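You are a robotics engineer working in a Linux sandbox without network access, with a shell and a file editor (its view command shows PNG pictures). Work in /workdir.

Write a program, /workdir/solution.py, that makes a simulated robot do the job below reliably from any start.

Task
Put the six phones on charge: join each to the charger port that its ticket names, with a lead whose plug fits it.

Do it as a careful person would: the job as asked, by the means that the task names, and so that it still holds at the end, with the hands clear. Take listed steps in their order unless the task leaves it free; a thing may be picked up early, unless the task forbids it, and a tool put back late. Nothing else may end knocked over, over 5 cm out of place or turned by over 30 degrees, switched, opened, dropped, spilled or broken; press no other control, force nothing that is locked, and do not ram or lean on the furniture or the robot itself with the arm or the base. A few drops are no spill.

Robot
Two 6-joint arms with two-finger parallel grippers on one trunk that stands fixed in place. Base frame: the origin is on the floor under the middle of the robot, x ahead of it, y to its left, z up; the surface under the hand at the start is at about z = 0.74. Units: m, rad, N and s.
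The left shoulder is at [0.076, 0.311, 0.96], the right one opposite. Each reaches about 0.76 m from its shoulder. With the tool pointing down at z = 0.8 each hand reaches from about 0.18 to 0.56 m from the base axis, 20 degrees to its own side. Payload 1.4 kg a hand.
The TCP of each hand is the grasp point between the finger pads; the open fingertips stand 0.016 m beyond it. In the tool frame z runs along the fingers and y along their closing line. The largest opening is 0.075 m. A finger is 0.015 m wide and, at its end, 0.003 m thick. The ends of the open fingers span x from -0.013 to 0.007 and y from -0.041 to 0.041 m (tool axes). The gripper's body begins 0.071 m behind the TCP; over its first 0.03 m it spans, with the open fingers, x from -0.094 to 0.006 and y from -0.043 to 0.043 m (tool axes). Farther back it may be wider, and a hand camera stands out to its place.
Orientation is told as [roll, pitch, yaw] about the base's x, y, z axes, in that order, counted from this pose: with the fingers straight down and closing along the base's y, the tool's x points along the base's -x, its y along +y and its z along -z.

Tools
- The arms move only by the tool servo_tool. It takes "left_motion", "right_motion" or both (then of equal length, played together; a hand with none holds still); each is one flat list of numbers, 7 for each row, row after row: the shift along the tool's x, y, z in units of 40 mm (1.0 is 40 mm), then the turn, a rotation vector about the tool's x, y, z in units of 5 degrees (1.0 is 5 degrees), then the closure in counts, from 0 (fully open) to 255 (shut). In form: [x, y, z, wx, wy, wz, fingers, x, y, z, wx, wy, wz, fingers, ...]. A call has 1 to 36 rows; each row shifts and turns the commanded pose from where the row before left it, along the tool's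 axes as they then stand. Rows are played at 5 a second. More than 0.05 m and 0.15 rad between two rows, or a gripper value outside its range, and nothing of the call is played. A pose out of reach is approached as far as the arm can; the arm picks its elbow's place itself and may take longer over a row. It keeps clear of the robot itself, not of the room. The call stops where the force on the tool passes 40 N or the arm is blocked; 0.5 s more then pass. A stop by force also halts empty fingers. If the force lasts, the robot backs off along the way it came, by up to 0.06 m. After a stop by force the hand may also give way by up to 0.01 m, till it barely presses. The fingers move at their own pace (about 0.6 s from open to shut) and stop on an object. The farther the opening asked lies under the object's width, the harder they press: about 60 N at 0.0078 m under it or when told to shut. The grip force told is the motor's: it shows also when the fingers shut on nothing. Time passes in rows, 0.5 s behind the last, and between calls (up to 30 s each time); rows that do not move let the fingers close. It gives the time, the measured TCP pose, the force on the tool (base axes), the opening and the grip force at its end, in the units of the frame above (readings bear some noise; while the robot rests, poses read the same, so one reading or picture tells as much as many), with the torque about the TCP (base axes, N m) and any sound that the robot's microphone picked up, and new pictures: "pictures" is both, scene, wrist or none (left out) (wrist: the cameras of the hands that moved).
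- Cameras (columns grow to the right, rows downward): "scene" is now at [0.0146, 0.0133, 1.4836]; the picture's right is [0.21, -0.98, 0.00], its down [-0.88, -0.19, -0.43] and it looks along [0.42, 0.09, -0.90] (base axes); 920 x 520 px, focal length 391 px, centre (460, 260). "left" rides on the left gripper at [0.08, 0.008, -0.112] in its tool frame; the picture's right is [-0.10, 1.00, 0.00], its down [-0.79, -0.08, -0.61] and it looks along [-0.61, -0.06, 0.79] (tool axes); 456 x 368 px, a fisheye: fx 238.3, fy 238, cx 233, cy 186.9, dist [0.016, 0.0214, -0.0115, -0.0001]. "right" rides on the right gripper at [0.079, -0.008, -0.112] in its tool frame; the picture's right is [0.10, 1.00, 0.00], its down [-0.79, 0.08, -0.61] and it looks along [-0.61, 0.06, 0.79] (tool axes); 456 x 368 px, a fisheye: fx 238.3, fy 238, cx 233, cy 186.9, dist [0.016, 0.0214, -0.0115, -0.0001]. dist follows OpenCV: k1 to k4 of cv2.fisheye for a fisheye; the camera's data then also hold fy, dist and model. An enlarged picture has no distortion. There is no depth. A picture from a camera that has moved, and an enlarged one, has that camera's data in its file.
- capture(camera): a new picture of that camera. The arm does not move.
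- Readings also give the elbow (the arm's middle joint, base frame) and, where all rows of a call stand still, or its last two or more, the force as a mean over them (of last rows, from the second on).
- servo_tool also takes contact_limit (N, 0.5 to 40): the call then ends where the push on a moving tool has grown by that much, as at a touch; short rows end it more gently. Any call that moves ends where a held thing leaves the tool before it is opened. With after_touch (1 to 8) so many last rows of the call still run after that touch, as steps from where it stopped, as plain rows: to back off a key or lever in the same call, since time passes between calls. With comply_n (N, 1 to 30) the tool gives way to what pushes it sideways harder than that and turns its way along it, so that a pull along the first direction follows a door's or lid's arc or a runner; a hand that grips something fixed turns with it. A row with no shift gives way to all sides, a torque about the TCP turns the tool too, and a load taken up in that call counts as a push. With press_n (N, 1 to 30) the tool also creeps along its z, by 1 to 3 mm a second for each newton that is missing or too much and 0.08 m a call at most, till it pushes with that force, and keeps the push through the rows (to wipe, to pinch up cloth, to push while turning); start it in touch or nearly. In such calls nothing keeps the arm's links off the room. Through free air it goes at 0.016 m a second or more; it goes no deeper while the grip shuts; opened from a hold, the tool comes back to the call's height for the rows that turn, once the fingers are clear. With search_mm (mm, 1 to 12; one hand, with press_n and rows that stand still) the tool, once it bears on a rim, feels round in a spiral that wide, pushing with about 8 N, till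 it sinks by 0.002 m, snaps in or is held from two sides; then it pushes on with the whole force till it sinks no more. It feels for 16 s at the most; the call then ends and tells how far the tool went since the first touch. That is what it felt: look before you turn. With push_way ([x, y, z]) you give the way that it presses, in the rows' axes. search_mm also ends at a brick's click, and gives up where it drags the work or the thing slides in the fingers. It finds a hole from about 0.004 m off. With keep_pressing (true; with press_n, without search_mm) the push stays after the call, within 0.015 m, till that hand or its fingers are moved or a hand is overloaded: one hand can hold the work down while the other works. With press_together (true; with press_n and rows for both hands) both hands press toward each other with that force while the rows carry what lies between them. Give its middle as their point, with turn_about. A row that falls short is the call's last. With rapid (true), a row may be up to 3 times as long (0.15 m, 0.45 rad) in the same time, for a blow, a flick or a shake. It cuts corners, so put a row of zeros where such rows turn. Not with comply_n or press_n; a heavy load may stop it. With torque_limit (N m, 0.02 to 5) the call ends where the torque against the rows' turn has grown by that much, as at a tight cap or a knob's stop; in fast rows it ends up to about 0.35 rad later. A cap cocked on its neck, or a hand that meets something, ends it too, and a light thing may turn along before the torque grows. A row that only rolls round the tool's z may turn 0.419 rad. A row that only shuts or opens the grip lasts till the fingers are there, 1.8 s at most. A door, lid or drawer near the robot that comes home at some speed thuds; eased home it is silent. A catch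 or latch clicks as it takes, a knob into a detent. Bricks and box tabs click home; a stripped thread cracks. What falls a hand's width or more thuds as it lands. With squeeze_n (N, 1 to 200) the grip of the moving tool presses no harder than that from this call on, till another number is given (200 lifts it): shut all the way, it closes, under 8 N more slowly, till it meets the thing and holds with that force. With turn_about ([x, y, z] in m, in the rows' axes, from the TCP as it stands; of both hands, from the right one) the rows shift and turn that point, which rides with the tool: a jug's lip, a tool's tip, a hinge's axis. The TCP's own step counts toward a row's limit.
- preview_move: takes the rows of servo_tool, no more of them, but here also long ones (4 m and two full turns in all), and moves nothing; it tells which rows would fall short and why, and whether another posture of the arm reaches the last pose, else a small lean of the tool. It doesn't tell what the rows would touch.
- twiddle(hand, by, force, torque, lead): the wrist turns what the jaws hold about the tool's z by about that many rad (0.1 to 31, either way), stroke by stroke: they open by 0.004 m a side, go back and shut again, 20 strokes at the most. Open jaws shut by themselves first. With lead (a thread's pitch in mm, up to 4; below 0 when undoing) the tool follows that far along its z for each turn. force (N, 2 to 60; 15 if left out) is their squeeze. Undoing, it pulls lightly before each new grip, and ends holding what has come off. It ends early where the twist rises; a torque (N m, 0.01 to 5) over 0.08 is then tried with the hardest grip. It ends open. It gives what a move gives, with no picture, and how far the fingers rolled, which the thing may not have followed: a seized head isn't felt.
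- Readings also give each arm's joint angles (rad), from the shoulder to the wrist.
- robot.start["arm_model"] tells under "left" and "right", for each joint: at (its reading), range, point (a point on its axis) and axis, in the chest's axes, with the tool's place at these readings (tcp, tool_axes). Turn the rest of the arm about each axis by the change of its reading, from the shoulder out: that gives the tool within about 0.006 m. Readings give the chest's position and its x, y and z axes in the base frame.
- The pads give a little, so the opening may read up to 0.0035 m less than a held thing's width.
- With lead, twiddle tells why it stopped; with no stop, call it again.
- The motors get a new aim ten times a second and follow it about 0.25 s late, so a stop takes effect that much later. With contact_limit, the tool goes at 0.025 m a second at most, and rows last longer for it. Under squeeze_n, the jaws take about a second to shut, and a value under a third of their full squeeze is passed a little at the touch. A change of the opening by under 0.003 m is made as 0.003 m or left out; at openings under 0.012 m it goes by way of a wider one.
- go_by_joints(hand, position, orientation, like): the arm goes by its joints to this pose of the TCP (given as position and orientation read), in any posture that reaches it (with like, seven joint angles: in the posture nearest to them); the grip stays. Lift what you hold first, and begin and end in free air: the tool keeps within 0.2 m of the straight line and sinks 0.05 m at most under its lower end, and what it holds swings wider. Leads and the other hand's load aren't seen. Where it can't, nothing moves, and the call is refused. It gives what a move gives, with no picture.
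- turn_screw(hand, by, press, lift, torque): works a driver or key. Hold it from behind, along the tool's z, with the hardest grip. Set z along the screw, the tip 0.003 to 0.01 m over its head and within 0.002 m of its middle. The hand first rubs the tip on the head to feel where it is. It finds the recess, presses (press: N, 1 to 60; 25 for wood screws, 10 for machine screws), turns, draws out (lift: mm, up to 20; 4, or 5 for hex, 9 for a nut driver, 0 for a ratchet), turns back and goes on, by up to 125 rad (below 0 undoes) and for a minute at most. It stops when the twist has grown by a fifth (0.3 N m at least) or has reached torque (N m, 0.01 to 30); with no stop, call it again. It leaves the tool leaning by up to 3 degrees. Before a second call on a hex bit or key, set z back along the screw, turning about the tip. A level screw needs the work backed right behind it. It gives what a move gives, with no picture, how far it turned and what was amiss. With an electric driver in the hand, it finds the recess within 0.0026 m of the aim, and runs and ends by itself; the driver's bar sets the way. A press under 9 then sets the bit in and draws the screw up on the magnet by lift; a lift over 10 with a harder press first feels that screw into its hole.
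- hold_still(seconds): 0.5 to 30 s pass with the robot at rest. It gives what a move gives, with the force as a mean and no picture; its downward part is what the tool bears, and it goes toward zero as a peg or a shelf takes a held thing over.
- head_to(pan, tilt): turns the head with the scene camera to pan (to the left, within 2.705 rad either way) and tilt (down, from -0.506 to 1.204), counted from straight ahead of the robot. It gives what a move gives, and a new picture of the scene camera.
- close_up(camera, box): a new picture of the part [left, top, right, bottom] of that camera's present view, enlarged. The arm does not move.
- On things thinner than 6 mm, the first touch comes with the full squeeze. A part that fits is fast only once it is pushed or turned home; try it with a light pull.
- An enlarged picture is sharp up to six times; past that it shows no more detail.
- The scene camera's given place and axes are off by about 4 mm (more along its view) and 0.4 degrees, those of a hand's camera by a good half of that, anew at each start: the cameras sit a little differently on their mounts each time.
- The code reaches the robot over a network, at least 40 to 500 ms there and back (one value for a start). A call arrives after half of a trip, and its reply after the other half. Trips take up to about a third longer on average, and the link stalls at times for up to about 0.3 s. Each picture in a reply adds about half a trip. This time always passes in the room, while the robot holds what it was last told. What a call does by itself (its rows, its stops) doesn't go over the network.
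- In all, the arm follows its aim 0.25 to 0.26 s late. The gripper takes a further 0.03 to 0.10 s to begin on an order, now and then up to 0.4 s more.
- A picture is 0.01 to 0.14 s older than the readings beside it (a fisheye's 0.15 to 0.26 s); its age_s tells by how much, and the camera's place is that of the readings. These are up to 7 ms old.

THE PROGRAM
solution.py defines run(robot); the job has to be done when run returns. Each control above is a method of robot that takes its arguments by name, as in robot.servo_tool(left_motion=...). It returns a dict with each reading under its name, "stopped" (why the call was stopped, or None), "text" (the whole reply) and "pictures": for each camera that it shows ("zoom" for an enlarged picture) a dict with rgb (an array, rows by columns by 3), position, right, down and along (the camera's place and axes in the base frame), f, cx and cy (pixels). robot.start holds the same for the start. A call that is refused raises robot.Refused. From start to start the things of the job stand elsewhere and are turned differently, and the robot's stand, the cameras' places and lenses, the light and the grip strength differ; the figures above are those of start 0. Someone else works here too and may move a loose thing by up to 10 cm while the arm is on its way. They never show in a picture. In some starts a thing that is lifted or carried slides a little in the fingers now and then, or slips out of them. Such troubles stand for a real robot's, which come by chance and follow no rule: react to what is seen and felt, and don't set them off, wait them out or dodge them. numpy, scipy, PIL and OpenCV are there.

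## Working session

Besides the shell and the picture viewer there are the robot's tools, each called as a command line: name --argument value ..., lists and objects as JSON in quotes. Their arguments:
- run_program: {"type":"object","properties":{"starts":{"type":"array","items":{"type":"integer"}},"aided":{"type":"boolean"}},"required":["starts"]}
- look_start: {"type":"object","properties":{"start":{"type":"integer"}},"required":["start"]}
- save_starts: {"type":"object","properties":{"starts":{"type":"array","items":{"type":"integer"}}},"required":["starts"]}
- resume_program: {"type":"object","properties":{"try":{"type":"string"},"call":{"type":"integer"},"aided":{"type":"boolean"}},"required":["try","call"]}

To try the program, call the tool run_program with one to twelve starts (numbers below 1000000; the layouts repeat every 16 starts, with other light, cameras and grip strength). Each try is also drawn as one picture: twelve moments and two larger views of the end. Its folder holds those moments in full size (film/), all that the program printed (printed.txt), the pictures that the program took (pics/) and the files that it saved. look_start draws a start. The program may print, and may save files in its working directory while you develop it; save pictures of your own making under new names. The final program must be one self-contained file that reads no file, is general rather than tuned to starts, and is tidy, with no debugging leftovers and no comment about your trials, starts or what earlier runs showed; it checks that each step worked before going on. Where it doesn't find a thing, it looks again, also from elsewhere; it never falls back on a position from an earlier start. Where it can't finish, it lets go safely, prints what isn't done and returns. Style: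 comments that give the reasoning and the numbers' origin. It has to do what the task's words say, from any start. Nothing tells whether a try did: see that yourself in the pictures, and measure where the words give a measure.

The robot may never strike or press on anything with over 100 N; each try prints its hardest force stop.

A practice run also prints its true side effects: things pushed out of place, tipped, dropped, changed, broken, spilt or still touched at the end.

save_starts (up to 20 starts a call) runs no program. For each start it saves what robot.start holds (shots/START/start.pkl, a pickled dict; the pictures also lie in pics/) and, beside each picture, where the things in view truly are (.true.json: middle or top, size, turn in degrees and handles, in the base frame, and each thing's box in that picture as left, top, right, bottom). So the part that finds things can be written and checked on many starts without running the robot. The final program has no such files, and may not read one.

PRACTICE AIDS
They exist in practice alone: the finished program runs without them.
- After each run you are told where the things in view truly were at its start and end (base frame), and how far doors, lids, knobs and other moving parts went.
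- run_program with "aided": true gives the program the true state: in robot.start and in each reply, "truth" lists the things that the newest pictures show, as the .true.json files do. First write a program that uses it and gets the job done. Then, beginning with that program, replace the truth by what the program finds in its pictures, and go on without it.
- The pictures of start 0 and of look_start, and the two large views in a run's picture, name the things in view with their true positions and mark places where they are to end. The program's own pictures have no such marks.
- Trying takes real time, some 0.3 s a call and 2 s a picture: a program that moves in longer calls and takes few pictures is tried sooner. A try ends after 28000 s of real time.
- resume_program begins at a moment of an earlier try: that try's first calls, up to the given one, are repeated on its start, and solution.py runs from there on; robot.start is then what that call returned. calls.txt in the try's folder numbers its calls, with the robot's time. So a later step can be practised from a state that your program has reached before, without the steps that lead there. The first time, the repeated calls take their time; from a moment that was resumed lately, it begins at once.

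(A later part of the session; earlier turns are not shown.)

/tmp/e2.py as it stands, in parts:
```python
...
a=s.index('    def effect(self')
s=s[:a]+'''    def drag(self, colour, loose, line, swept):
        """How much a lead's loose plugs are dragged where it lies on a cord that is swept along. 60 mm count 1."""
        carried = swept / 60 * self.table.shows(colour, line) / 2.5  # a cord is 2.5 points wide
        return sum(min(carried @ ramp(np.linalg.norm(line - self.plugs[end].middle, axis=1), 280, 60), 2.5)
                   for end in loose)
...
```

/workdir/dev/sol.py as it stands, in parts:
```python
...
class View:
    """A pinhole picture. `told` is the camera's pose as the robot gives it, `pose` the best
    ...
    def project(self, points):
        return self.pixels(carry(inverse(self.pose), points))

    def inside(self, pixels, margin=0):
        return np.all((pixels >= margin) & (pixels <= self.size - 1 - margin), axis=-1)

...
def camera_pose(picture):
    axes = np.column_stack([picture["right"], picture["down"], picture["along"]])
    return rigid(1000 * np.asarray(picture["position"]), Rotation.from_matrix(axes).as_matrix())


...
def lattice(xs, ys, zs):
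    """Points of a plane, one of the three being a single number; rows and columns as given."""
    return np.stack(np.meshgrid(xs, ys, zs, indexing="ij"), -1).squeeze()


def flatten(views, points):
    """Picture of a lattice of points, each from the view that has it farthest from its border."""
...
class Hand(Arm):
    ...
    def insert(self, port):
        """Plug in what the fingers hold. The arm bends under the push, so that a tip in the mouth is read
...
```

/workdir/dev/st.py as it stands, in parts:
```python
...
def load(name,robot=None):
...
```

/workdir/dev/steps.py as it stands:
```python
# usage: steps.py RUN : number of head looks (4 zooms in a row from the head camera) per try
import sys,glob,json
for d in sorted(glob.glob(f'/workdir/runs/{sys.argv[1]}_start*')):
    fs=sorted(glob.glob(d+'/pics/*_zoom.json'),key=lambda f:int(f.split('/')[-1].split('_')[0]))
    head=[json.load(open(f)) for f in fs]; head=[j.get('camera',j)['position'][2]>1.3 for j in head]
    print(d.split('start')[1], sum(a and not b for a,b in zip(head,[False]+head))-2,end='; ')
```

run_program --starts '[352,353,356,357,359,360,361,362,364,365,366,369]'

```text
start 352: the program ran to its end; ended at 843 s after 540 calls; force stops 0; side effects: none; picture: runs/066_start352/film.png
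truly, at the start (base frame, m): white lead middle [0.346, -0.005, 0.742]; white wide plug middle [0.488, -0.022, 0.744], turned -105.0 degrees; white small plug middle [0.478, -0.062, 0.744], turned -105.0 degrees; black lead middle [0.37, 0.342, 0.742]; black wide plug middle [0.514, 0.342, 0.744], turned -98.0 degrees; black pin plug middle [0.511, 0.3, 0.744], turned -98.0 degrees; yellow lead middle [0.37, -0.192, 0.742]; yellow wide plug middle [0.514, -0.171, 0.744], turned -112.0 degrees; yellow small plug middle [0.499, -0.21, 0.744], turned -112.0 degrees; teal lead middle [0.333, 0.289, 0.743]; teal wide plug middle [0.468, 0.248, 0.744], turned -110.0 degrees; teal small plug middle [0.455, 0.208, 0.744], turned -117.0 degrees; pink lead middle [0.301, 0.136, 0.742]; pink wide plug middle [0.433, 0.081, 0.744], turned -121.0 degrees; pink small plug middle [0.412, 0.044, 0.744], turned -121.0 degrees; brown lead middle [0.275, -0.083, 0.742]
truly, at the end (base frame, m): white lead middle [0.408, -0.015, 0.751]; white wide plug middle [0.53, 0.105, 0.772], turned -90.0 degrees; white small plug middle [0.531, -0.146, 0.772], turned -90.0 degrees; black lead middle [0.428, 0.136, 0.752]; black wide plug middle [0.53, 0.003, 0.772], turned -91.0 degrees; black pin plug middle [0.535, 0.272, 0.772], turned -90.0 degrees; yellow lead middle [0.402, -0.152, 0.752]; yellow wide plug middle [0.53, -0.031, 0.772], turned -90.0 degrees; yellow small plug middle [0.531, -0.234, 0.772], turned -90.0 degrees; teal lead middle [0.431, 0.216, 0.756]; teal wide plug middle [0.53, 0.071, 0.771], turned -90.0 degrees; teal small plug middle [0.531, 0.36, 0.772], turned -90.0 degrees; pink lead middle [0.423, 0.058, 0.754]; pink wide plug middle [0.53, -0.065, 0.772],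 turned -90.0 degrees; pink small plug middle [0.531, 0.185, 0.772], turned -90.0 degrees; brown lead middle [0.429, -0.142, 0.754]

start 353: the program ran to its end; ended at 730 s after 509 calls; force stops 0; side effects: none; picture: runs/066_start353/film.png
truly, at the start (base frame, m): white lead middle [0.309, 0.044, 0.742]; white wide plug middle [0.45, 0.021, 0.744], turned -108.0 degrees; white small plug middle [0.438, -0.019, 0.744], turned -108.0 degrees; black lead middle [0.308, 0.218, 0.742]; black wide plug middle [0.422, 0.305, 0.745], turned -64.0 degrees; black pin plug middle [0.446, 0.27, 0.744], turned -62.0 degrees; yellow lead middle [0.32, -0.236, 0.743]; yellow wide plug middle [0.461, -0.241, 0.744], turned -98.0 degrees; yellow small plug middle [0.458, -0.283, 0.744], turned -100.0 degrees; teal lead middle [0.297, 0.246, 0.743]; teal wide plug middle [0.438, 0.21, 0.745], turned -115.0 degrees; teal small plug middle [0.417, 0.169, 0.744], turned -111.0 degrees; pink lead middle [0.365, 0.107, 0.743]; pink wide plug middle [0.494, 0.176, 0.744], turned -94.0 degrees; pink small plug middle [0.492, 0.134, 0.744], turned -94.0 degrees; brown lead middle [0.295, -0.193, 0.742]
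truly, at the end (base frame, m): white lead middle [0.406, -0.023, 0.75]; white wide plug middle [0.531, 0.105, 0.772], turned -90.0 degrees; white small plug middle [0.531, -0.146, 0.772], turned -90.0 degrees; black lead middle [0.435, 0.14, 0.752]; black wide plug middle [0.53, 0.003, 0.772], turned -90.0 degrees; black pin plug middle [0.535, 0.272, 0.772], turned -90.0 degrees; yellow lead middle [0.403, -0.137, 0.751]; yellow wide plug middle [0.531, -0.031, 0.772], turned -90.0 degrees; yellow small plug middle [0.531, -0.234, 0.772], turned -90.0 degrees; teal lead middle [0.44, 0.203, 0.754]; teal wide plug middle [0.53, 0.071, 0.772], turned -90.0 degrees; teal small plug middle [0.531, 0.359, 0.772], turned -89.0 degrees; pink lead middle [0.429, 0.087, 0.755]; pink wide plug middle [0.53, -0.065, 0.772], turned -91.0 degrees; pink small plug middle [0.531, 0.186, 0.772], turned -90.0 degrees; brown lead middle [0.429, -0.142, 0.755]

start 356: the program ran to its end; ended at 911 s after 582 calls; force stops 0; side effects: none; picture: runs/066_start356/film.png
truly, at the start (base frame, m): white lead middle [0.309, -0.064, 0.742]; white wide plug middle [0.451, -0.047, 0.744], turned -92.0 degrees; white small plug middle [0.45, -0.089, 0.744], turned -92.0 degrees; black lead middle [0.337, 0.281, 0.742]; black wide plug middle [0.479, 0.293, 0.744], turned -94.0 degrees; black pin plug middle [0.481, 0.25, 0.744], turned -94.0 degrees; yellow lead middle [0.315, -0.32, 0.742]; yellow wide plug middle [0.453, -0.284, 0.744], turned -84.0 degrees; yellow small plug middle [0.458, -0.326, 0.744], turned -84.0 degrees; teal lead middle [0.362, 0.137, 0.742]; teal wide plug middle [0.483, 0.213, 0.744], turned -66.0 degrees; teal small plug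 middle [0.501, 0.175, 0.744], turned -66.0 degrees; pink lead middle [0.294, 0.036, 0.742]; pink wide plug middle [0.434, 0.066, 0.744], turned -87.0 degrees; pink small plug middle [0.437, 0.024, 0.744], turned -87.0 degrees; brown lead middle [0.372, -0.169, 0.742]
truly, at the end (base frame, m): white lead middle [0.406, -0.019, 0.752]; white wide plug middle [0.531, 0.105, 0.772], turned -90.0 degrees; white small plug middle [0.531, -0.146, 0.772], turned -90.0 degrees; black lead middle [0.437, 0.141, 0.754]; black wide plug middle [0.531, 0.003, 0.772], turned -90.0 degrees; black pin plug middle [0.535, 0.272, 0.772], turned -90.0 degrees; yellow lead middle [0.399, -0.13, 0.752]; yellow wide plug middle [0.53, -0.031, 0.772], turned -90.0 degrees; yellow small plug middle [0.531, -0.234, 0.772], turned -90.0 degrees; teal lead middle [0.438, 0.207, 0.755]; teal wide plug middle [0.53, 0.071, 0.772], turned -90.0 degrees; teal small plug middle [0.531, 0.359, 0.772], turned -89.0 degrees; pink lead middle [0.424, 0.059, 0.751]; pink wide plug middle [0.53, -0.065, 0.772], turned -90.0 degrees; pink small plug middle [0.531, 0.185, 0.771], turned -89.0 degrees; brown lead middle [0.43, -0.142, 0.753]

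start 357: the program ran to its end; ended at 811 s after 558 calls; force stops 0; side effects: none; picture: runs/066_start357/film.png
truly, at the start (base frame, m): white lead middle [0.296, 0.008, 0.742]; white wide plug middle [0.438, 0.022, 0.744], turned -93.0 degrees; white small plug middle [0.437, -0.02, 0.744], turned -93.0 degrees; black lead middle [0.298, 0.276, 0.742]; black wide plug middle [0.416, 0.358, 0.744], turned -65.0 degrees; black pin plug middle [0.438, 0.322, 0.744], turned -63.0 degrees; yellow lead middle [0.318, -0.215, 0.743]; yellow wide plug middle [0.454, -0.248, 0.744], turned -109.0 degrees; yellow small plug middle [0.445, -0.29, 0.744], turned -114.0 degrees; teal lead middle [0.377, 0.253, 0.743]; teal wide plug middle [0.517, 0.234, 0.744], turned -103.0 degrees; teal small plug middle [0.509, 0.193, 0.744], turned -108.0 degrees; pink lead middle [0.333, 0.159, 0.742]; pink wide plug middle [0.474, 0.131, 0.744], turned -110.0 degrees; pink small plug middle [0.46, 0.091, 0.744], turned -110.0 degrees; brown lead middle [0.278, -0.153, 0.742]
truly, at the end (base frame, m): white lead middle [0.406, -0.02, 0.75]; white wide plug middle [0.531, 0.105, 0.772], turned -90.0 degrees; white small plug middle [0.531, -0.147, 0.772], turned -90.0 degrees; black lead middle [0.428, 0.145, 0.756]; black wide plug middle [0.53, 0.003, 0.772], turned -90.0 degrees; black pin plug middle [0.535, 0.272, 0.772], turned -90.0 degrees; yellow lead middle [0.4, -0.131, 0.752]; yellow wide plug middle [0.531, -0.031, 0.772], turned -90.0 degrees; yellow small plug middle [0.531, -0.234, 0.772], turned -90.0 degrees; teal lead middle [0.455, 0.21, 0.753]; teal wide plug middle [0.53, 0.071, 0.772], turned -90.0 degrees; teal small plug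 middle [0.531, 0.359, 0.772], turned -89.0 degrees; pink lead middle [0.423, 0.062, 0.754]; pink wide plug middle [0.53, -0.065, 0.772], turned -91.0 degrees; pink small plug middle [0.531, 0.186, 0.772], turned -90.0 degrees; brown lead middle [0.429, -0.138, 0.755]

start 359: the program ran to its end; ended at 667 s after 493 calls; force stops 0; side effects: none; picture: runs/066_start359/film.png
truly, at the start (base frame, m): white lead middle [0.324, 0.064, 0.744]; white wide plug middle [0.455, 0.006, 0.744], turned -122.0 degrees; white small plug middle [0.433, -0.029, 0.744], turned -123.0 degrees; black lead middle [0.297, 0.249, 0.742]; black wide plug middle [0.414, 0.332, 0.744], turned -63.0 degrees; black pin plug middle [0.437, 0.297, 0.744], turned -63.0 degrees; yellow lead middle [0.317, -0.173, 0.743]; yellow wide plug middle [0.458, -0.207, 0.744], turned -112.0 degrees; yellow small plug middle [0.437, -0.247, 0.744], turned -108.0 degrees; teal lead middle [0.367, 0.109, 0.743]; teal wide plug middle [0.487, 0.187, 0.744], turned -67.0 degrees; teal small plug middle [0.505, 0.15, 0.744], turned -67.0 degrees; pink lead middle [0.311, 0.1, 0.745]; pink wide plug middle [0.447, 0.146, 0.744], turned -79.0 degrees; pink small plug middle [0.454, 0.104, 0.744], turned -78.0 degrees; brown lead middle [0.304, -0.196, 0.743]
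truly, at the end (base frame, m): white lead middle [0.457, -0.007, 0.756]; white wide plug middle [0.53, 0.105, 0.772], turned -90.0 degrees; white small plug middle [0.531, -0.145, 0.772], turned -90.0 degrees; black lead middle [0.425, 0.134, 0.756]; black wide plug middle [0.53, 0.003, 0.772], turned -90.0 degrees; black pin plug middle [0.535, 0.272, 0.772], turned -90.0 degrees; yellow lead middle [0.399, -0.135, 0.751]; yellow wide plug middle [0.53, -0.031, 0.772], turned -90.0 degrees; yellow small plug middle [0.531, -0.234, 0.772], turned -90.0 degrees; teal lead middle [0.475, 0.171, 0.753]; teal wide plug middle [0.53, 0.071, 0.772], turned -90.0 degrees; teal small plug middle [0.532, 0.359, 0.772], turned -89.0 degrees; pink lead middle [0.44, 0.057, 0.758]; pink wide plug middle [0.53, -0.065, 0.772], turned -91.0 degrees; pink small plug middle [0.531, 0.186, 0.772], turned -90.0 degrees; brown lead middle [0.43, -0.141, 0.753]

start 360: the program ran to its end; ended at 855 s after 538 calls; force stops 0; side effects: none; picture: runs/066_start360/film.png
truly, at the start (base frame, m): white lead middle [0.333, -0.013, 0.742]; white wide plug middle [0.473, 0.021, 0.744], turned -86.0 degrees; white small plug middle [0.476, -0.021, 0.744], turned -86.0 degrees; black lead middle [0.343, 0.351, 0.742]; black wide plug middle [0.483, 0.379, 0.744], turned -87.0 degrees; black pin plug middle [0.49, 0.337, 0.744], turned -87.0 degrees; yellow lead middle [0.378, -0.304, 0.742]; yellow wide plug middle [0.505, -0.237, 0.744], turned -71.0 degrees; yellow small plug middle [0.519, -0.277, 0.744], turned -71.0 degrees; teal lead middle [0.326, 0.212, 0.742]; teal wide plug middle [0.462, 0.256, 0.744], turned -81.0 degrees; teal small plug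 middle [0.47, 0.214, 0.744], turned -81.0 degrees; pink lead middle [0.332, 0.063, 0.742]; pink wide plug middle [0.463, 0.12, 0.744], turned -73.0 degrees; pink small plug middle [0.474, 0.079, 0.744], turned -71.0 degrees; brown lead middle [0.29, -0.102, 0.742]
truly, at the end (base frame, m): white lead middle [0.406, -0.024, 0.751]; white wide plug middle [0.531, 0.105, 0.772], turned -90.0 degrees; white small plug middle [0.531, -0.146, 0.772], turned -90.0 degrees; black lead middle [0.413, 0.153, 0.758]; black wide plug middle [0.53, 0.003, 0.772], turned -90.0 degrees; black pin plug middle [0.535, 0.272, 0.772], turned -90.0 degrees; yellow lead middle [0.399, -0.135, 0.752]; yellow wide plug middle [0.531, -0.031, 0.772], turned -90.0 degrees; yellow small plug middle [0.531, -0.235, 0.772], turned -90.0 degrees; teal lead middle [0.434, 0.211, 0.757]; teal wide plug middle [0.531, 0.071, 0.772], turned -90.0 degrees; teal small plug middle [0.531, 0.359, 0.772], turned -90.0 degrees; pink lead middle [0.422, 0.061, 0.754]; pink wide plug middle [0.53, -0.065, 0.772], turned -90.0 degrees; pink small plug middle [0.531, 0.185, 0.772], turned -90.0 degrees; brown lead middle [0.43, -0.142, 0.754]

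start 361: the program ran to its end; ended at 1059 s after 610 calls; force stops 0; side effects: none; picture: runs/066_start361/film.png
truly, at the start (base frame, m): white lead middle [0.313, -0.098, 0.743]; white wide plug middle [0.433, -0.012, 0.744], turned -61.0 degrees; white small plug middle [0.448, -0.06, 0.744], turned -63.0 degrees; black lead middle [0.365, 0.314, 0.742]; black wide plug middle [0.492, 0.289, 0.744], turned -89.0 degrees; black pin plug middle [0.498, 0.247, 0.744], turned -89.0 degrees; yellow lead middle [0.369, -0.37, 0.742]; yellow wide plug middle [0.486, -0.287, 0.744], turned -63.0 degrees; yellow small plug middle [0.505, -0.325, 0.744], turned -63.0 degrees; teal lead middle [0.301, 0.261, 0.742]; teal wide plug middle [0.443, 0.248, 0.744], turned -104.0 degrees; teal small plug middle [0.434, 0.207, 0.744], turned -104.0 degrees; pink lead middle [0.345, 0.031, 0.742]; pink wide plug middle [0.454, 0.122, 0.744], turned -59.0 degrees; pink small plug middle [0.478, 0.087, 0.744], turned -59.0 degrees; brown lead middle [0.339, -0.085, 0.743]
truly, at the end (base frame, m): white lead middle [0.42, -0.046, 0.751]; white wide plug middle [0.531, 0.105, 0.772], turned -90.0 degrees; white small plug middle [0.531, -0.146, 0.772], turned -90.0 degrees; black lead middle [0.442, 0.143, 0.754]; black wide plug middle [0.53, 0.003, 0.772], turned -90.0 degrees; black pin plug middle [0.535, 0.271, 0.772], turned -89.0 degrees; yellow lead middle [0.423, -0.14, 0.755]; yellow wide plug middle [0.531, -0.031, 0.772], turned -90.0 degrees; yellow small plug middle [0.531, -0.234, 0.772], turned -90.0 degrees; teal lead middle [0.432, 0.216, 0.754]; teal wide plug middle [0.531, 0.071, 0.772], turned -90.0 degrees; teal small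 plug middle [0.531, 0.36, 0.772], turned -90.0 degrees; pink lead middle [0.423, 0.062, 0.752]; pink wide plug middle [0.531, -0.065, 0.772], turned -90.0 degrees; pink small plug middle [0.531, 0.186, 0.772], turned -90.0 degrees; brown lead middle [0.432, -0.13, 0.754]

start 362: the program ran to its end; ended at 790 s after 570 calls; force stops 0; side effects: none; picture: runs/066_start362/film.png
truly, at the start (base frame, m): white lead middle [0.346, 0.031, 0.743]; white wide plug middle [0.493, 0.008, 0.744], turned -97.0 degrees; white small plug middle [0.471, -0.022, 0.744], turned -103.0 degrees; black lead middle [0.35, 0.378, 0.742]; black wide plug middle [0.482, 0.322, 0.744], turned -121.0 degrees; black pin plug middle [0.464, 0.284, 0.744], turned -121.0 degrees; yellow lead middle [0.373, -0.31, 0.742]; yellow wide plug middle [0.505, -0.253, 0.744], turned -75.0 degrees; yellow small plug middle [0.516, -0.294, 0.744], turned -75.0 degrees; teal lead middle [0.278, 0.238, 0.742]; teal wide plug middle [0.412, 0.188, 0.744], turned -119.0 degrees; teal small plug middle [0.392, 0.151, 0.744], turned -119.0 degrees; pink lead middle [0.354, 0.07, 0.743]; pink wide plug middle [0.495, 0.093, 0.744], turned -89.0 degrees; pink small plug middle [0.497, 0.052, 0.744], turned -92.0 degrees; brown lead middle [0.356, -0.227, 0.742]
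truly, at the end (base frame, m): white lead middle [0.407, -0.016, 0.751]; white wide plug middle [0.531, 0.105, 0.772], turned -90.0 degrees; white small plug middle [0.531, -0.146, 0.772], turned -90.0 degrees; black lead middle [0.429, 0.135, 0.752]; black wide plug middle [0.53, 0.003, 0.772], turned -90.0 degrees; black pin plug middle [0.535, 0.272, 0.772], turned -90.0 degrees; yellow lead middle [0.4, -0.146, 0.751]; yellow wide plug middle [0.53, -0.031, 0.772], turned -89.0 degrees; yellow small plug middle [0.531, -0.234, 0.772], turned -90.0 degrees; teal lead middle [0.435, 0.214, 0.753]; teal wide plug middle [0.53, 0.071, 0.772], turned -90.0 degrees; teal small plug middle [0.532, 0.36, 0.772], turned -90.0 degrees; pink lead middle [0.425, 0.057, 0.753]; pink wide plug middle [0.53, -0.065, 0.772], turned -90.0 degrees; pink small plug middle [0.532, 0.186, 0.772], turned -90.0 degrees; brown lead middle [0.429, -0.143, 0.755]

start 364: the program ran to its end; ended at 793 s after 528 calls; force stops 0; side effects: none; picture: runs/066_start364/film.png
truly, at the start (base frame, m): white lead middle [0.379, -0.156, 0.743]; white wide plug middle [0.505, -0.099, 0.744], turned -72.0 degrees; white small plug middle [0.519, -0.139, 0.744], turned -72.0 degrees; black lead middle [0.33, 0.277, 0.742]; black wide plug middle [0.461, 0.33, 0.744], turned -77.0 degrees; black pin plug middle [0.478, 0.292, 0.744], turned -76.0 degrees; yellow lead middle [0.368, -0.276, 0.742]; yellow wide plug middle [0.487, -0.196, 0.744], turned -65.0 degrees; yellow small plug middle [0.506, -0.234, 0.744], turned -65.0 degrees; teal lead middle [0.335, 0.224, 0.743]; teal wide plug middle [0.477, 0.209, 0.744], turned -104.0 degrees; teal small plug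 middle [0.468, 0.168, 0.744], turned -105.0 degrees; pink lead middle [0.344, 0.103, 0.742]; pink wide plug middle [0.486, 0.116, 0.744], turned -93.0 degrees; pink small plug middle [0.485, 0.074, 0.744], turned -93.0 degrees; brown lead middle [0.293, -0.069, 0.742]
truly, at the end (base frame, m): white lead middle [0.406, -0.014, 0.752]; white wide plug middle [0.531, 0.105, 0.772], turned -90.0 degrees; white small plug middle [0.531, -0.146, 0.772], turned -90.0 degrees; black lead middle [0.42, 0.15, 0.758]; black wide plug middle [0.53, 0.003, 0.772], turned -91.0 degrees; black pin plug middle [0.535, 0.272, 0.772], turned -90.0 degrees; yellow lead middle [0.402, -0.135, 0.75]; yellow wide plug middle [0.531, -0.031, 0.772], turned -90.0 degrees; yellow small plug middle [0.531, -0.234, 0.772], turned -90.0 degrees; teal lead middle [0.435, 0.216, 0.755]; teal wide plug middle [0.531, 0.071, 0.772], turned -90.0 degrees; teal small plug middle [0.532, 0.36, 0.772], turned -90.0 degrees; pink lead middle [0.424, 0.06, 0.751]; pink wide plug middle [0.53, -0.065, 0.772], turned -91.0 degrees; pink small plug middle [0.531, 0.185, 0.772], turned -90.0 degrees; brown lead middle [0.43, -0.144, 0.755]

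start 365: the program ran to its end; ended at 950 s after 575 calls; force stops 0; side effects: none; picture: runs/066_start365/film.png
truly, at the start (base frame, m): white lead middle [0.296, -0.05, 0.742]; white wide plug middle [0.435, -0.016, 0.744], turned -85.0 degrees; white small plug middle [0.439, -0.058, 0.744], turned -85.0 degrees; black lead middle [0.276, 0.336, 0.742]; black wide plug middle [0.409, 0.284, 0.744], turned -120.0 degrees; black pin plug middle [0.392, 0.245, 0.744], turned -120.0 degrees; yellow lead middle [0.376, -0.353, 0.742]; yellow wide plug middle [0.502, -0.285, 0.744], turned -71.0 degrees; yellow small plug middle [0.517, -0.325, 0.744], turned -71.0 degrees; teal lead middle [0.377, 0.2, 0.742]; teal wide plug middle [0.512, 0.248, 0.744], turned -79.0 degrees; teal small plug middle [0.52, 0.207, 0.744], turned -79.0 degrees; pink lead middle [0.319, 0.079, 0.742]; pink wide plug middle [0.462, 0.069, 0.744], turned -102.0 degrees; pink small plug middle [0.454, 0.028, 0.744], turned -102.0 degrees; brown lead middle [0.388, -0.228, 0.742]
truly, at the end (base frame, m): white lead middle [0.406, -0.018, 0.753]; white wide plug middle [0.53, 0.105, 0.772], turned -90.0 degrees; white small plug middle [0.532, -0.146, 0.772], turned -90.0 degrees; black lead middle [0.426, 0.135, 0.755]; black wide plug middle [0.53, 0.003, 0.772], turned -90.0 degrees; black pin plug middle [0.535, 0.272, 0.772], turned -90.0 degrees; yellow lead middle [0.423, -0.141, 0.756]; yellow wide plug middle [0.53, -0.031, 0.772], turned -90.0 degrees; yellow small plug middle [0.531, -0.234, 0.772], turned -90.0 degrees; teal lead middle [0.435, 0.214, 0.753]; teal wide plug middle [0.531, 0.071, 0.772], turned -90.0 degrees; teal small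 plug middle [0.532, 0.36, 0.772], turned -90.0 degrees; pink lead middle [0.424, 0.06, 0.751]; pink wide plug middle [0.53, -0.065, 0.772], turned -91.0 degrees; pink small plug middle [0.531, 0.186, 0.772], turned -90.0 degrees; brown lead middle [0.431, -0.14, 0.756]

start 366: the program ran to its end; ended at 922 s after 552 calls; force stops 0; side effects: none; picture: runs/066_start366/film.png
truly, at the start (base frame, m): white lead middle [0.277, -0.007, 0.742]; white wide plug middle [0.417, 0.018, 0.744], turned -88.0 degrees; white small plug middle [0.42, -0.024, 0.744], turned -88.0 degrees; black lead middle [0.276, 0.271, 0.743]; black wide plug middle [0.409, 0.336, 0.744], turned -76.0 degrees; black pin plug middle [0.415, 0.294, 0.744], turned -70.0 degrees; yellow lead middle [0.328, -0.378, 0.742]; yellow wide plug middle [0.428, -0.276, 0.744], turned -53.0 degrees; yellow small plug middle [0.454, -0.309, 0.744], turned -53.0 degrees; teal lead middle [0.31, 0.264, 0.743]; teal wide plug middle [0.435, 0.197, 0.744], turned -123.0 degrees; teal small plug middle [0.411, 0.162, 0.744], turned -128.0 degrees; pink lead middle [0.361, 0.067, 0.742]; pink wide plug middle [0.5, 0.038, 0.744], turned -110.0 degrees; pink small plug middle [0.486, -0.002, 0.744], turned -110.0 degrees; brown lead middle [0.312, -0.179, 0.742]
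truly, at the end (base frame, m): white lead middle [0.406, -0.022, 0.751]; white wide plug middle [0.531, 0.105, 0.772], turned -90.0 degrees; white small plug middle [0.531, -0.146, 0.772], turned -90.0 degrees; black lead middle [0.454, 0.14, 0.764]; black wide plug middle [0.53, 0.003, 0.772], turned -91.0 degrees; black pin plug middle [0.535, 0.272, 0.772], turned -90.0 degrees; yellow lead middle [0.399, -0.129, 0.753]; yellow wide plug middle [0.531, -0.031, 0.772], turned -90.0 degrees; yellow small plug middle [0.531, -0.234, 0.772], turned -90.0 degrees; teal lead middle [0.463, 0.194, 0.763]; teal wide plug middle [0.531, 0.071, 0.772], turned -90.0 degrees; teal small plug middle [0.532, 0.359, 0.772], turned -89.0 degrees; pink lead middle [0.423, 0.066, 0.751]; pink wide plug middle [0.53, -0.064, 0.772], turned -94.0 degrees; pink small plug middle [0.531, 0.186, 0.772], turned -90.0 degrees; brown lead middle [0.431, -0.141, 0.753]

start 369: the program ran to its end; ended at 923 s after 601 calls; force stops 0; side effects: none; picture: runs/066_start369/film.png
truly, at the start (base frame, m): white lead middle [0.309, 0.044, 0.742]; white wide plug middle [0.45, 0.021, 0.744], turned -108.0 degrees; white small plug middle [0.438, -0.019, 0.744], turned -108.0 degrees; black lead middle [0.308, 0.218, 0.742]; black wide plug middle [0.422, 0.305, 0.745], turned -64.0 degrees; black pin plug middle [0.446, 0.27, 0.744], turned -62.0 degrees; yellow lead middle [0.32, -0.236, 0.743]; yellow wide plug middle [0.461, -0.241, 0.744], turned -98.0 degrees; yellow small plug middle [0.458, -0.283, 0.744], turned -100.0 degrees; teal lead middle [0.297, 0.246, 0.743]; teal wide plug middle [0.438, 0.21, 0.745], turned -115.0 degrees; teal small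 plug middle [0.417, 0.169, 0.744], turned -111.0 degrees; pink lead middle [0.365, 0.107, 0.743]; pink wide plug middle [0.494, 0.176, 0.744], turned -94.0 degrees; pink small plug middle [0.492, 0.134, 0.744], turned -94.0 degrees; brown lead middle [0.295, -0.193, 0.742]
truly, at the end (base frame, m): white lead middle [0.406, -0.022, 0.751]; white wide plug middle [0.531, 0.105, 0.772], turned -90.0 degrees; white small plug middle [0.531, -0.145, 0.772], turned -90.0 degrees; black lead middle [0.418, 0.141, 0.761]; black wide plug middle [0.53, 0.003, 0.772], turned -90.0 degrees; black pin plug middle [0.535, 0.272, 0.772], turned -62.0 degrees; yellow lead middle [0.403, -0.137, 0.751]; yellow wide plug middle [0.53, -0.031, 0.772], turned -90.0 degrees; yellow small plug middle [0.532, -0.234, 0.772], turned -90.0 degrees; teal lead middle [0.427, 0.219, 0.755]; teal wide plug middle [0.53, 0.071, 0.772], turned -90.0 degrees; teal small plug middle [0.532, 0.36, 0.772], turned -90.0 degrees; pink lead middle [0.426, 0.056, 0.753]; pink wide plug middle [0.53, -0.065, 0.772], turned -91.0 degrees; pink small plug middle [0.531, 0.186, 0.771], turned -90.0 degrees; brown lead middle [0.429, -0.141, 0.756]
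```

```bash
cd /workdir && cat dev/ends.py; cat runs/066_start*/printed.txt | head; python3 dev/ends.py 066; python3 dev/steps.py 066
```

```text
import sys,glob,cv2,json,numpy as np
sys.path.insert(0,'/workdir/dev')
import sol
# usage: ends.py RUN [from to]  -> v/a.png : the last head close-ups, rectified on the plane of the ports
ds=sorted(glob.glob(f'/workdir/runs/{sys.argv[1]}_start*'))
if len(sys.argv)>2: ds=ds[int(sys.argv[2]):int(sys.argv[3])]
ims=[]
for d in ds:
    fs=sorted(glob.glob(d+'/pics/*_zoom.png'),key=lambda f:int(f.split('/')[-1].split('_')[0]))[-4:]
    views=[]
    for f in fs:
        j=json.load(open(f[:-3]+'json')); j=j.get('camera',j); j['rgb']=cv2.imread(f); views.append(sol.View(j))
    im=sol.flatten(views,sol.lattice(np.arange(660,370,-.9),np.arange(420,-390,-.9),775)).astype(np.uint8)
    cv2.putText(im,d.split('start')[1],(5,im.shape[0]-8),0,.7,(0,255,255),2); ims.append(im)
ims+=[ims[0]*0]*(len(ims)%2)
cv2.imwrite('/workdir/v/a.png',np.vstack([np.hstack(ims[k:k+2]) for k in range(0,len(ims),2)]))
352 14; 353 12; 356 14; 357 13; 359 12; 360 12; 361 17; 362 14; 364 13; 365 13; 366 14; 369 17; 
```

View /workdir/v/a.png

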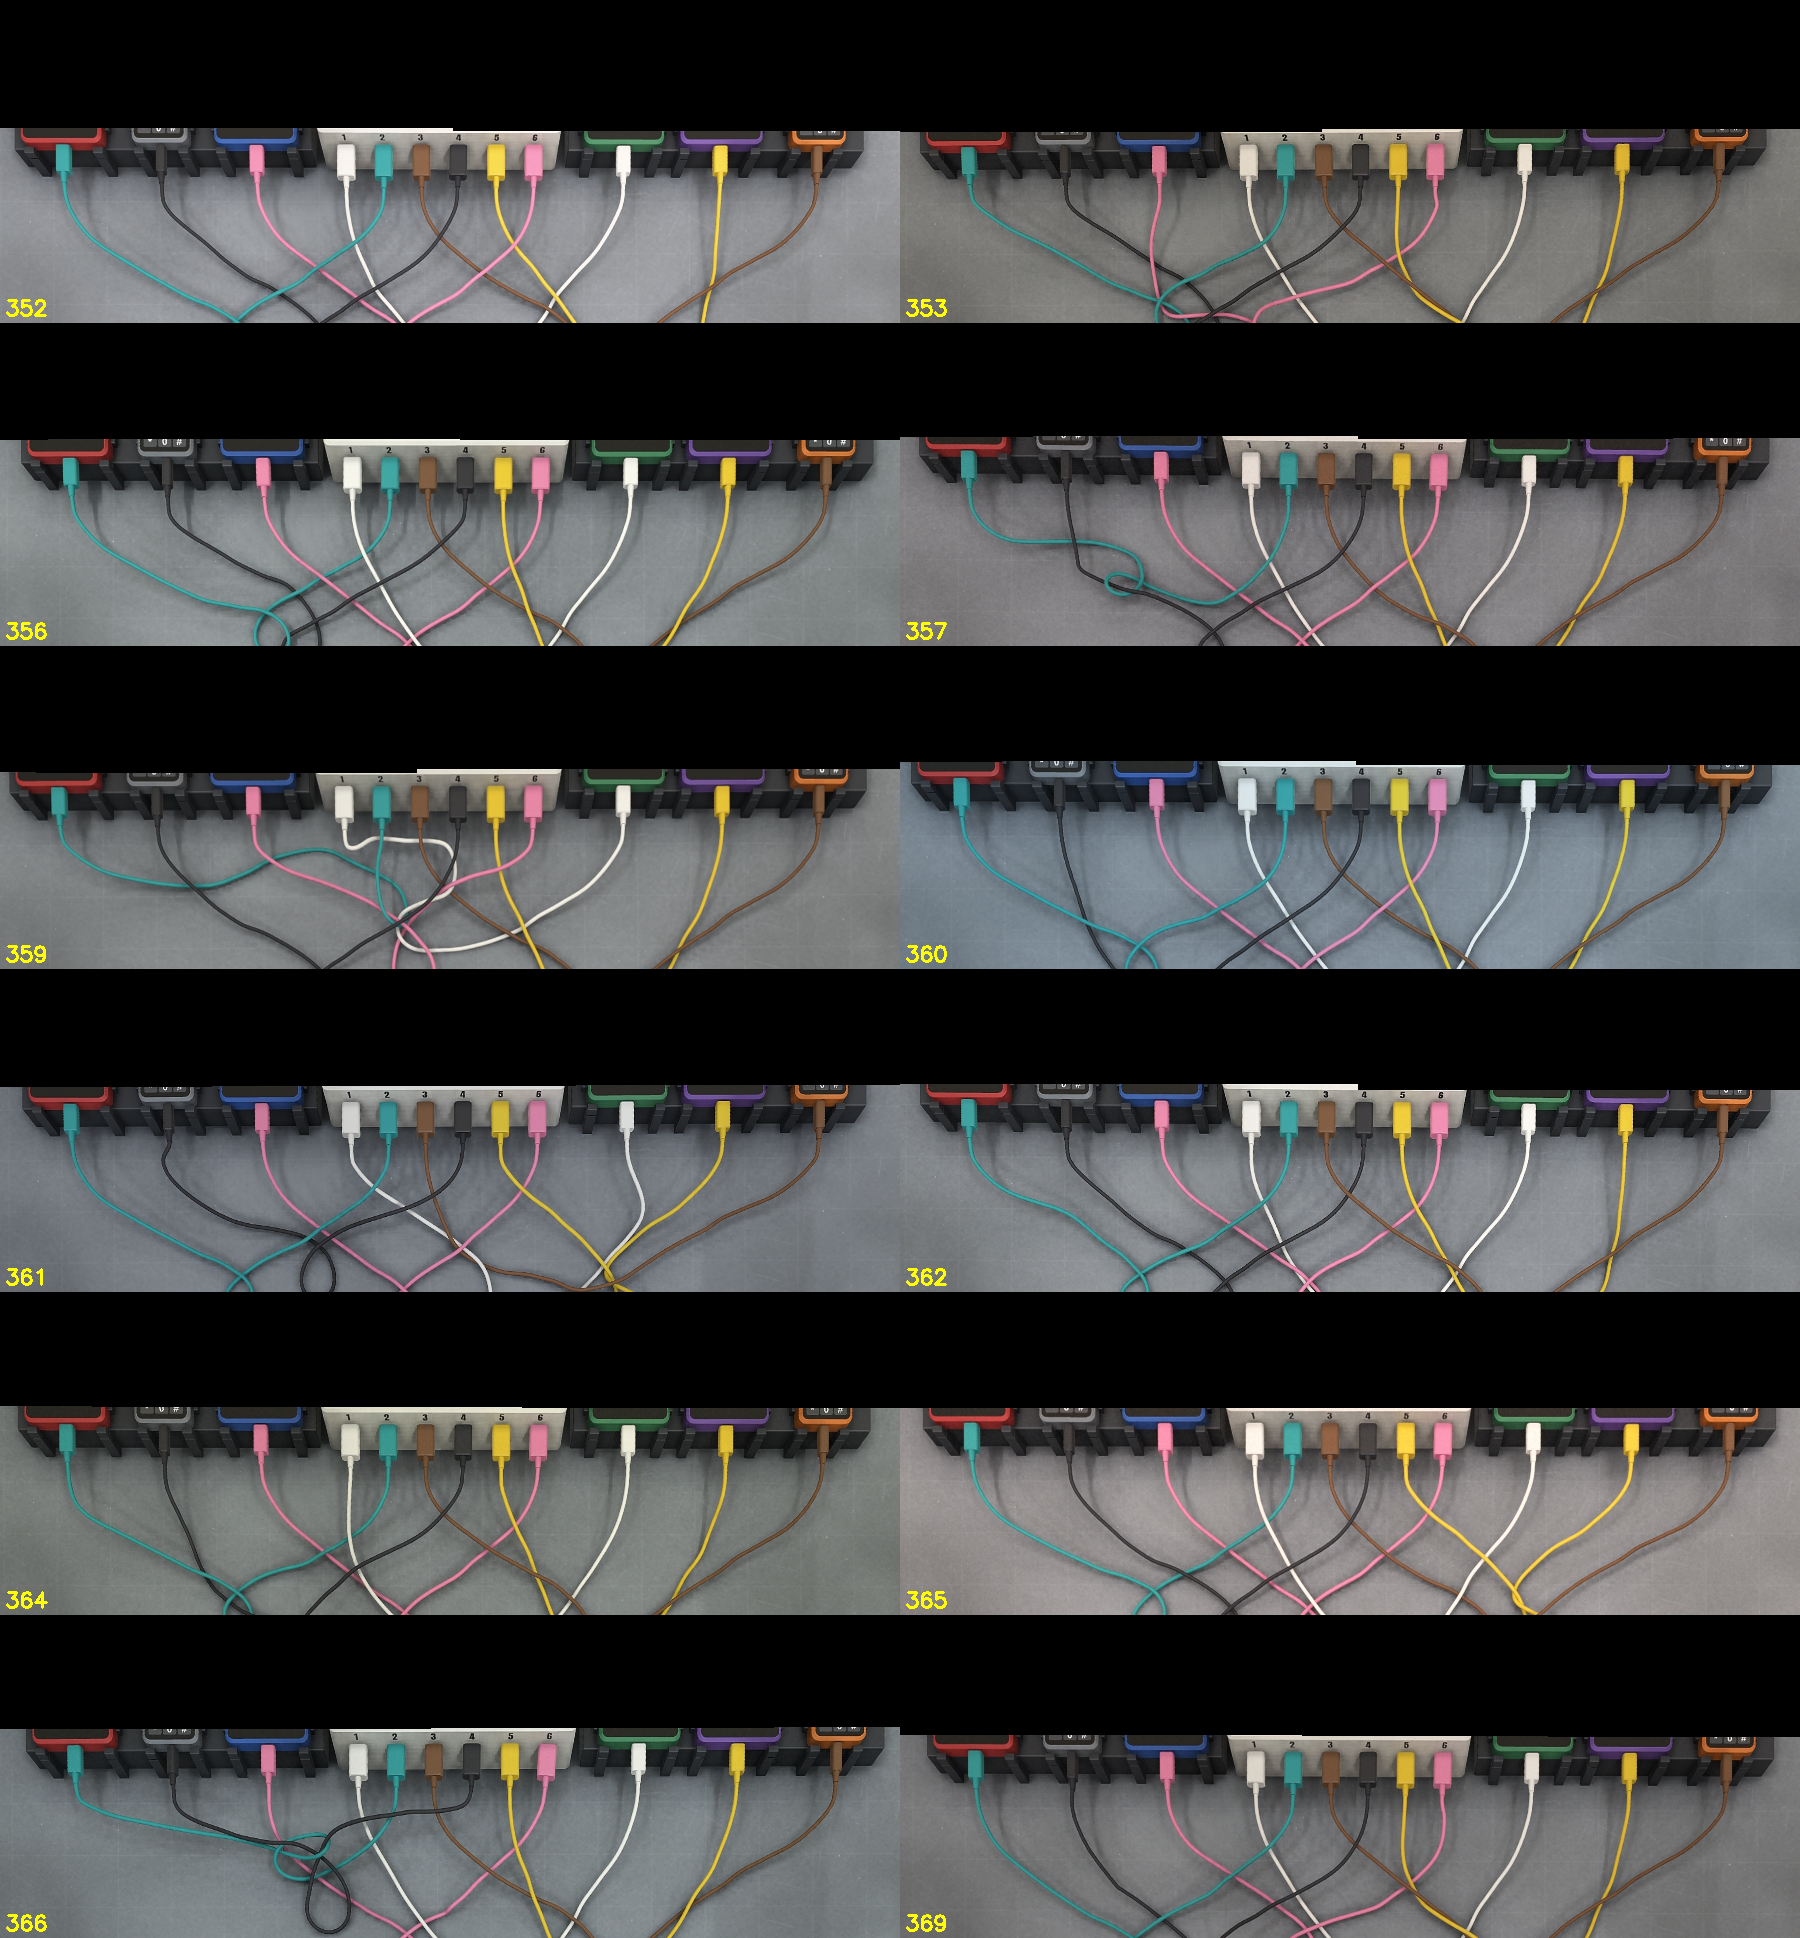

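```bash
cd /workdir && cat > /tmp/z.py <<'EOF'
import sys,glob,cv2,json,numpy as np
sys.path.insert(0,'/workdir/dev')
import sol
ims=[]
for s,y in ((369,272),(353,272),(366,-65),(353,-65)):
    d=f'/workdir/runs/066_start{s}'
    fs=sorted(glob.glob(d+'/pics/*_zoom.png'),key=lambda f:int(f.split('/')[-1].split('_')[0]))[-4:]
    views=[]
    for f in fs:
        j=json.load(open(f[:-3]+'json')); j=j.get('camera',j); j['rgb']=cv2.imread(f); views.append(sol.View(j))
    im=sol.flatten(views,sol.lattice(np.arange(570,480,-.2),np.arange(y+45,y-45,-.2),775))
    if y>0: im=255*(im/255)**0.6
    im=im.astype(np.uint8)
    cv2.putText(im,str(s),(5,im.shape[0]-8),0,.7,(0,255,255),2); ims.append(im)
cv2.imwrite('/workdir/v/a.png',np.hstack(ims))
EOF
python3 /tmp/z.py; grep -n -i "snap\|pop" runs/066_start369/calls.txt | head -30; tail -3 runs/066_start369/calls.txt | cut -c1-300; ls runs/066_start369
```

```text
599 922.6 s close_up
600 923.0 s close_up
601 923.3 s close_up
calls.txt
film
film.png
pics
printed.txt
solution.py
```

View /workdir/v/a.png

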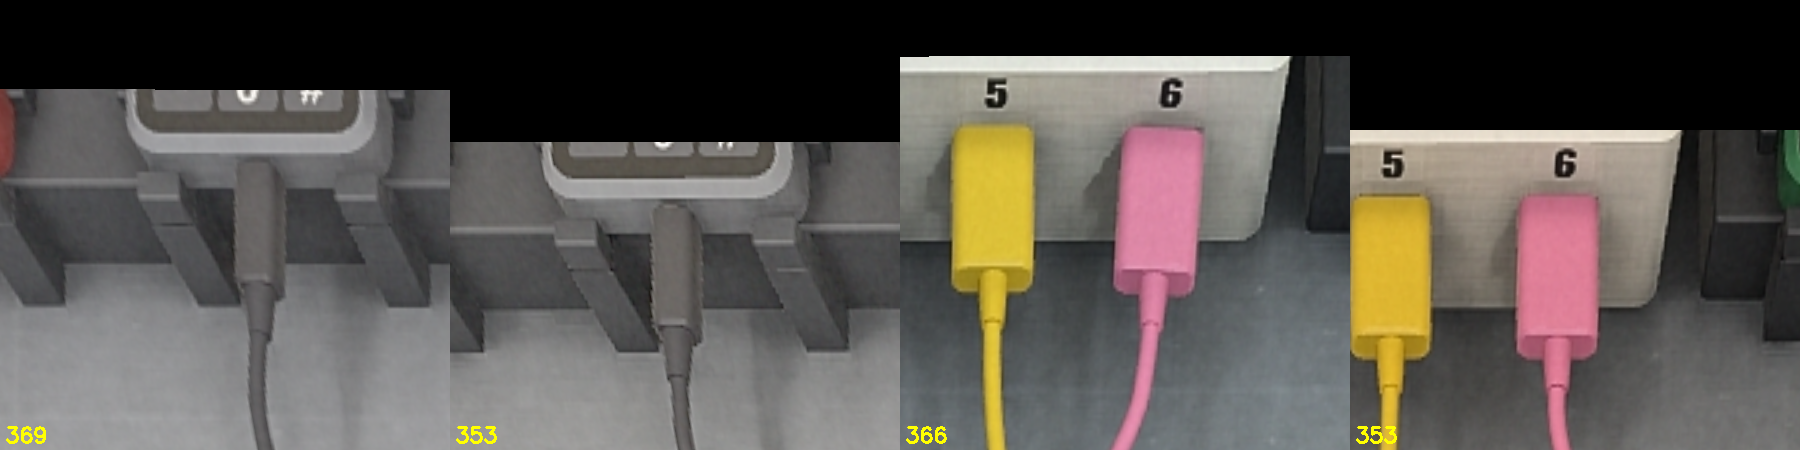

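```bash
cd /workdir && cat > /tmp/z.py <<'EOF'
import sys,glob,cv2,json,numpy as np
sys.path.insert(0,'/workdir/dev')
import sol
d='/workdir/runs/066_start366'
fs=sorted(glob.glob(d+'/pics/*_zoom.png'),key=lambda f:int(f.split('/')[-1].split('_')[0]))
ims=[]
for f in fs:
    j=json.load(open(f[:-3]+'json')); j=j.get('camera',j)
    if j['position'][2]<1.3: continue
    j['rgb']=cv2.imread(f); v=sol.View(j)
    if not v.inside(v.project(np.array([530,-65,775.])),20): continue
    im=sol.flatten([v],sol.lattice(np.arange(560,470,-.35),np.arange(-15,-95,-.35),775)).astype(np.uint8)
    cv2.putText(im,f.split('/')[-1].split('_')[0],(5,im.shape[0]-8),0,.7,(0,255,255),2); ims.append(im)
ims+=[ims[0]*0]*(-len(ims)%7)
cv2.imwrite('/workdir/v/a.png',np.vstack([np.hstack(ims[k:k+7]) for k in range(0,len(ims),7)]))
EOF
python3 /tmp/z.py; sed -n 1,30p runs/066_start366/calls.txt | cut -c1-200
```

```text
1 1.7 s go_by_joints
2 3.5 s go_by_joints
3 4.8 s head_to
4 6.8 s close_up
5 7.3 s close_up
6 7.7 s close_up
7 8.1 s close_up
8 8.8 s close_up
9 9.2 s close_up
10 9.7 s close_up
11 10.1 s close_up
12 19.0 s servo_tool
13 21.8 s servo_tool
14 22.1 s close_up
15 25.5 s servo_tool
16 25.8 s close_up
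17 26.3 s close_up
18 30.3 s servo_tool
19 30.6 s close_up
20 34.0 s servo_tool
21 34.2 s close_up
22 38.8 s servo_tool
23 39.1 s close_up
24 39.5 s close_up
25 40.8 s servo_tool
26 42.4 s servo_tool
27 44.3 s go_by_joints
28 48.4 s servo_tool
29 51.1 s servo_tool
30 51.4 s close_up
```

View /workdir/v/a.png

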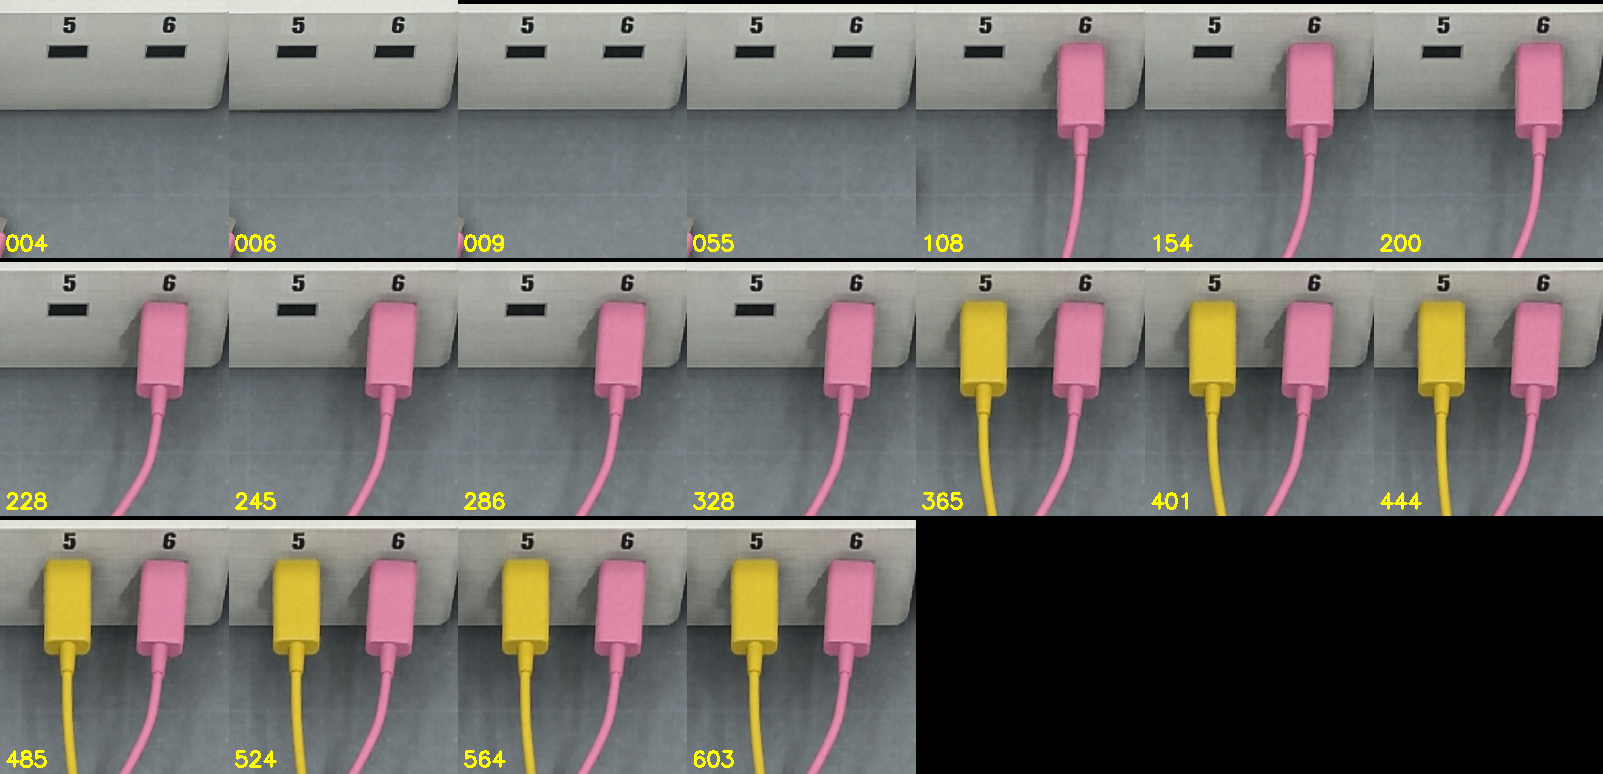

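```bash
cd /workdir && cat dev/wrapper.py; grep -n "DBG" src/i_job.py | cut -c1-220; sed -n 195,232p runs/066_start366/calls.txt | tr '\n' ';'
```

```text
import sys,time; sys.path.insert(0,'/workdir/dev')
import sol
from rec import Rec
import dbg
def run(robot):
    robot=Rec(robot); dbg.install(robot,log=open('log.txt','w')); t0=time.time()
    sol.run(robot)
    print('T %.0f'%(time.time()-t0))
47:            DBG(colour, {kind: [round(float(plug.quality), 2) for plug in found[kind]] for kind in found})
58:        DBG({colour: job[0].name for colour, job in self.leads.items()})
68:            DBG('at', port.name, plug, '%.2f x %.1f a %.1f' % (plug.quality, plug.pose[0, 3], heading(plug.pose) / DEG))
70:                if port.colour: DBG('NOTE lost', port.name, plug)
73:                if not port.colour: DBG('NOTE back', port.name, plug)
122:                DBG('NOTE again', hand.side, *[(p.middle.round()[:2], round(heading(p.pose) / DEG), round(float(p.quality), 2)) for p in seen + [plugs[port]] * (port in plugs)] if port in plugs else [])
135:        DBG('plan', ''.join({'black': 'kK', 'brown': 'bB'}.get(plugs[p].colour, plugs[p].colour[0] + plugs[p].colour[0].upper())[p.kind == 'wide'] for p in best), '%.1f' % order.cost(best), 'kept %.1f' % order.cost(k
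199:                    DBG('NOTE tow', hand.side, way[0][:3, 3].round()[:2], shift.round()[:2], round(worth), 'DANGLE' * dangle)
230:        DBG('MOVE', plug, plug.middle.round()[:2], round(heading(plug.pose) / DEG), port.name, [hand.side[0] for hand in hands], 'q%.2f' % plug.quality, 'land %d slide %.0f room %.0f' % (landing, slide, room), 'REVER
250:            DBG('NOTE handed over')
258:        DBG('MOVE', plug, 'reseat', port.name, [self.busy.side])
269:            DBG('SETBACK', setback)
316:    DBG('DONE', len(job.head.station.filled()))
195 331.8 s close_up;196 332.2 s close_up;197 338.2 s go_by_joints;198 344.4 s servo_tool;199 344.7 s close_up;200 347.1 s servo_tool;201 349.1 s servo_tool;202 350.4 s servo_tool;203 352.1 s servo_tool;204 355.5 s servo_tool;205 356.9 s servo_tool;206 358.1 s servo_tool;207 359.5 s servo_tool;208 361.6 s go_by_joints;209 361.9 s close_up;210 362.3 s close_up;211 362.7 s close_up;212 363.1 s close_up;213 366.8 s go_by_joints;214 372.8 s servo_tool;215 373.1 s close_up;216 373.5 s close_up;217 375.9 s servo_tool;218 376.2 s close_up;219 378.5 s servo_tool;220 380.3 s servo_tool;221 381.7 s servo_tool;222 383.1 s servo_tool;223 383.4 s close_up;224 386.0 s servo_tool;225 386.3 s close_up;226 388.9 s servo_tool;227 391.7 s servo_tool;228 392.7 s go_by_joints;229 392.9 s close_up;230 395.9 s servo_tool;231 396.2 s close_up;232 398.9 s servo_tool;
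```

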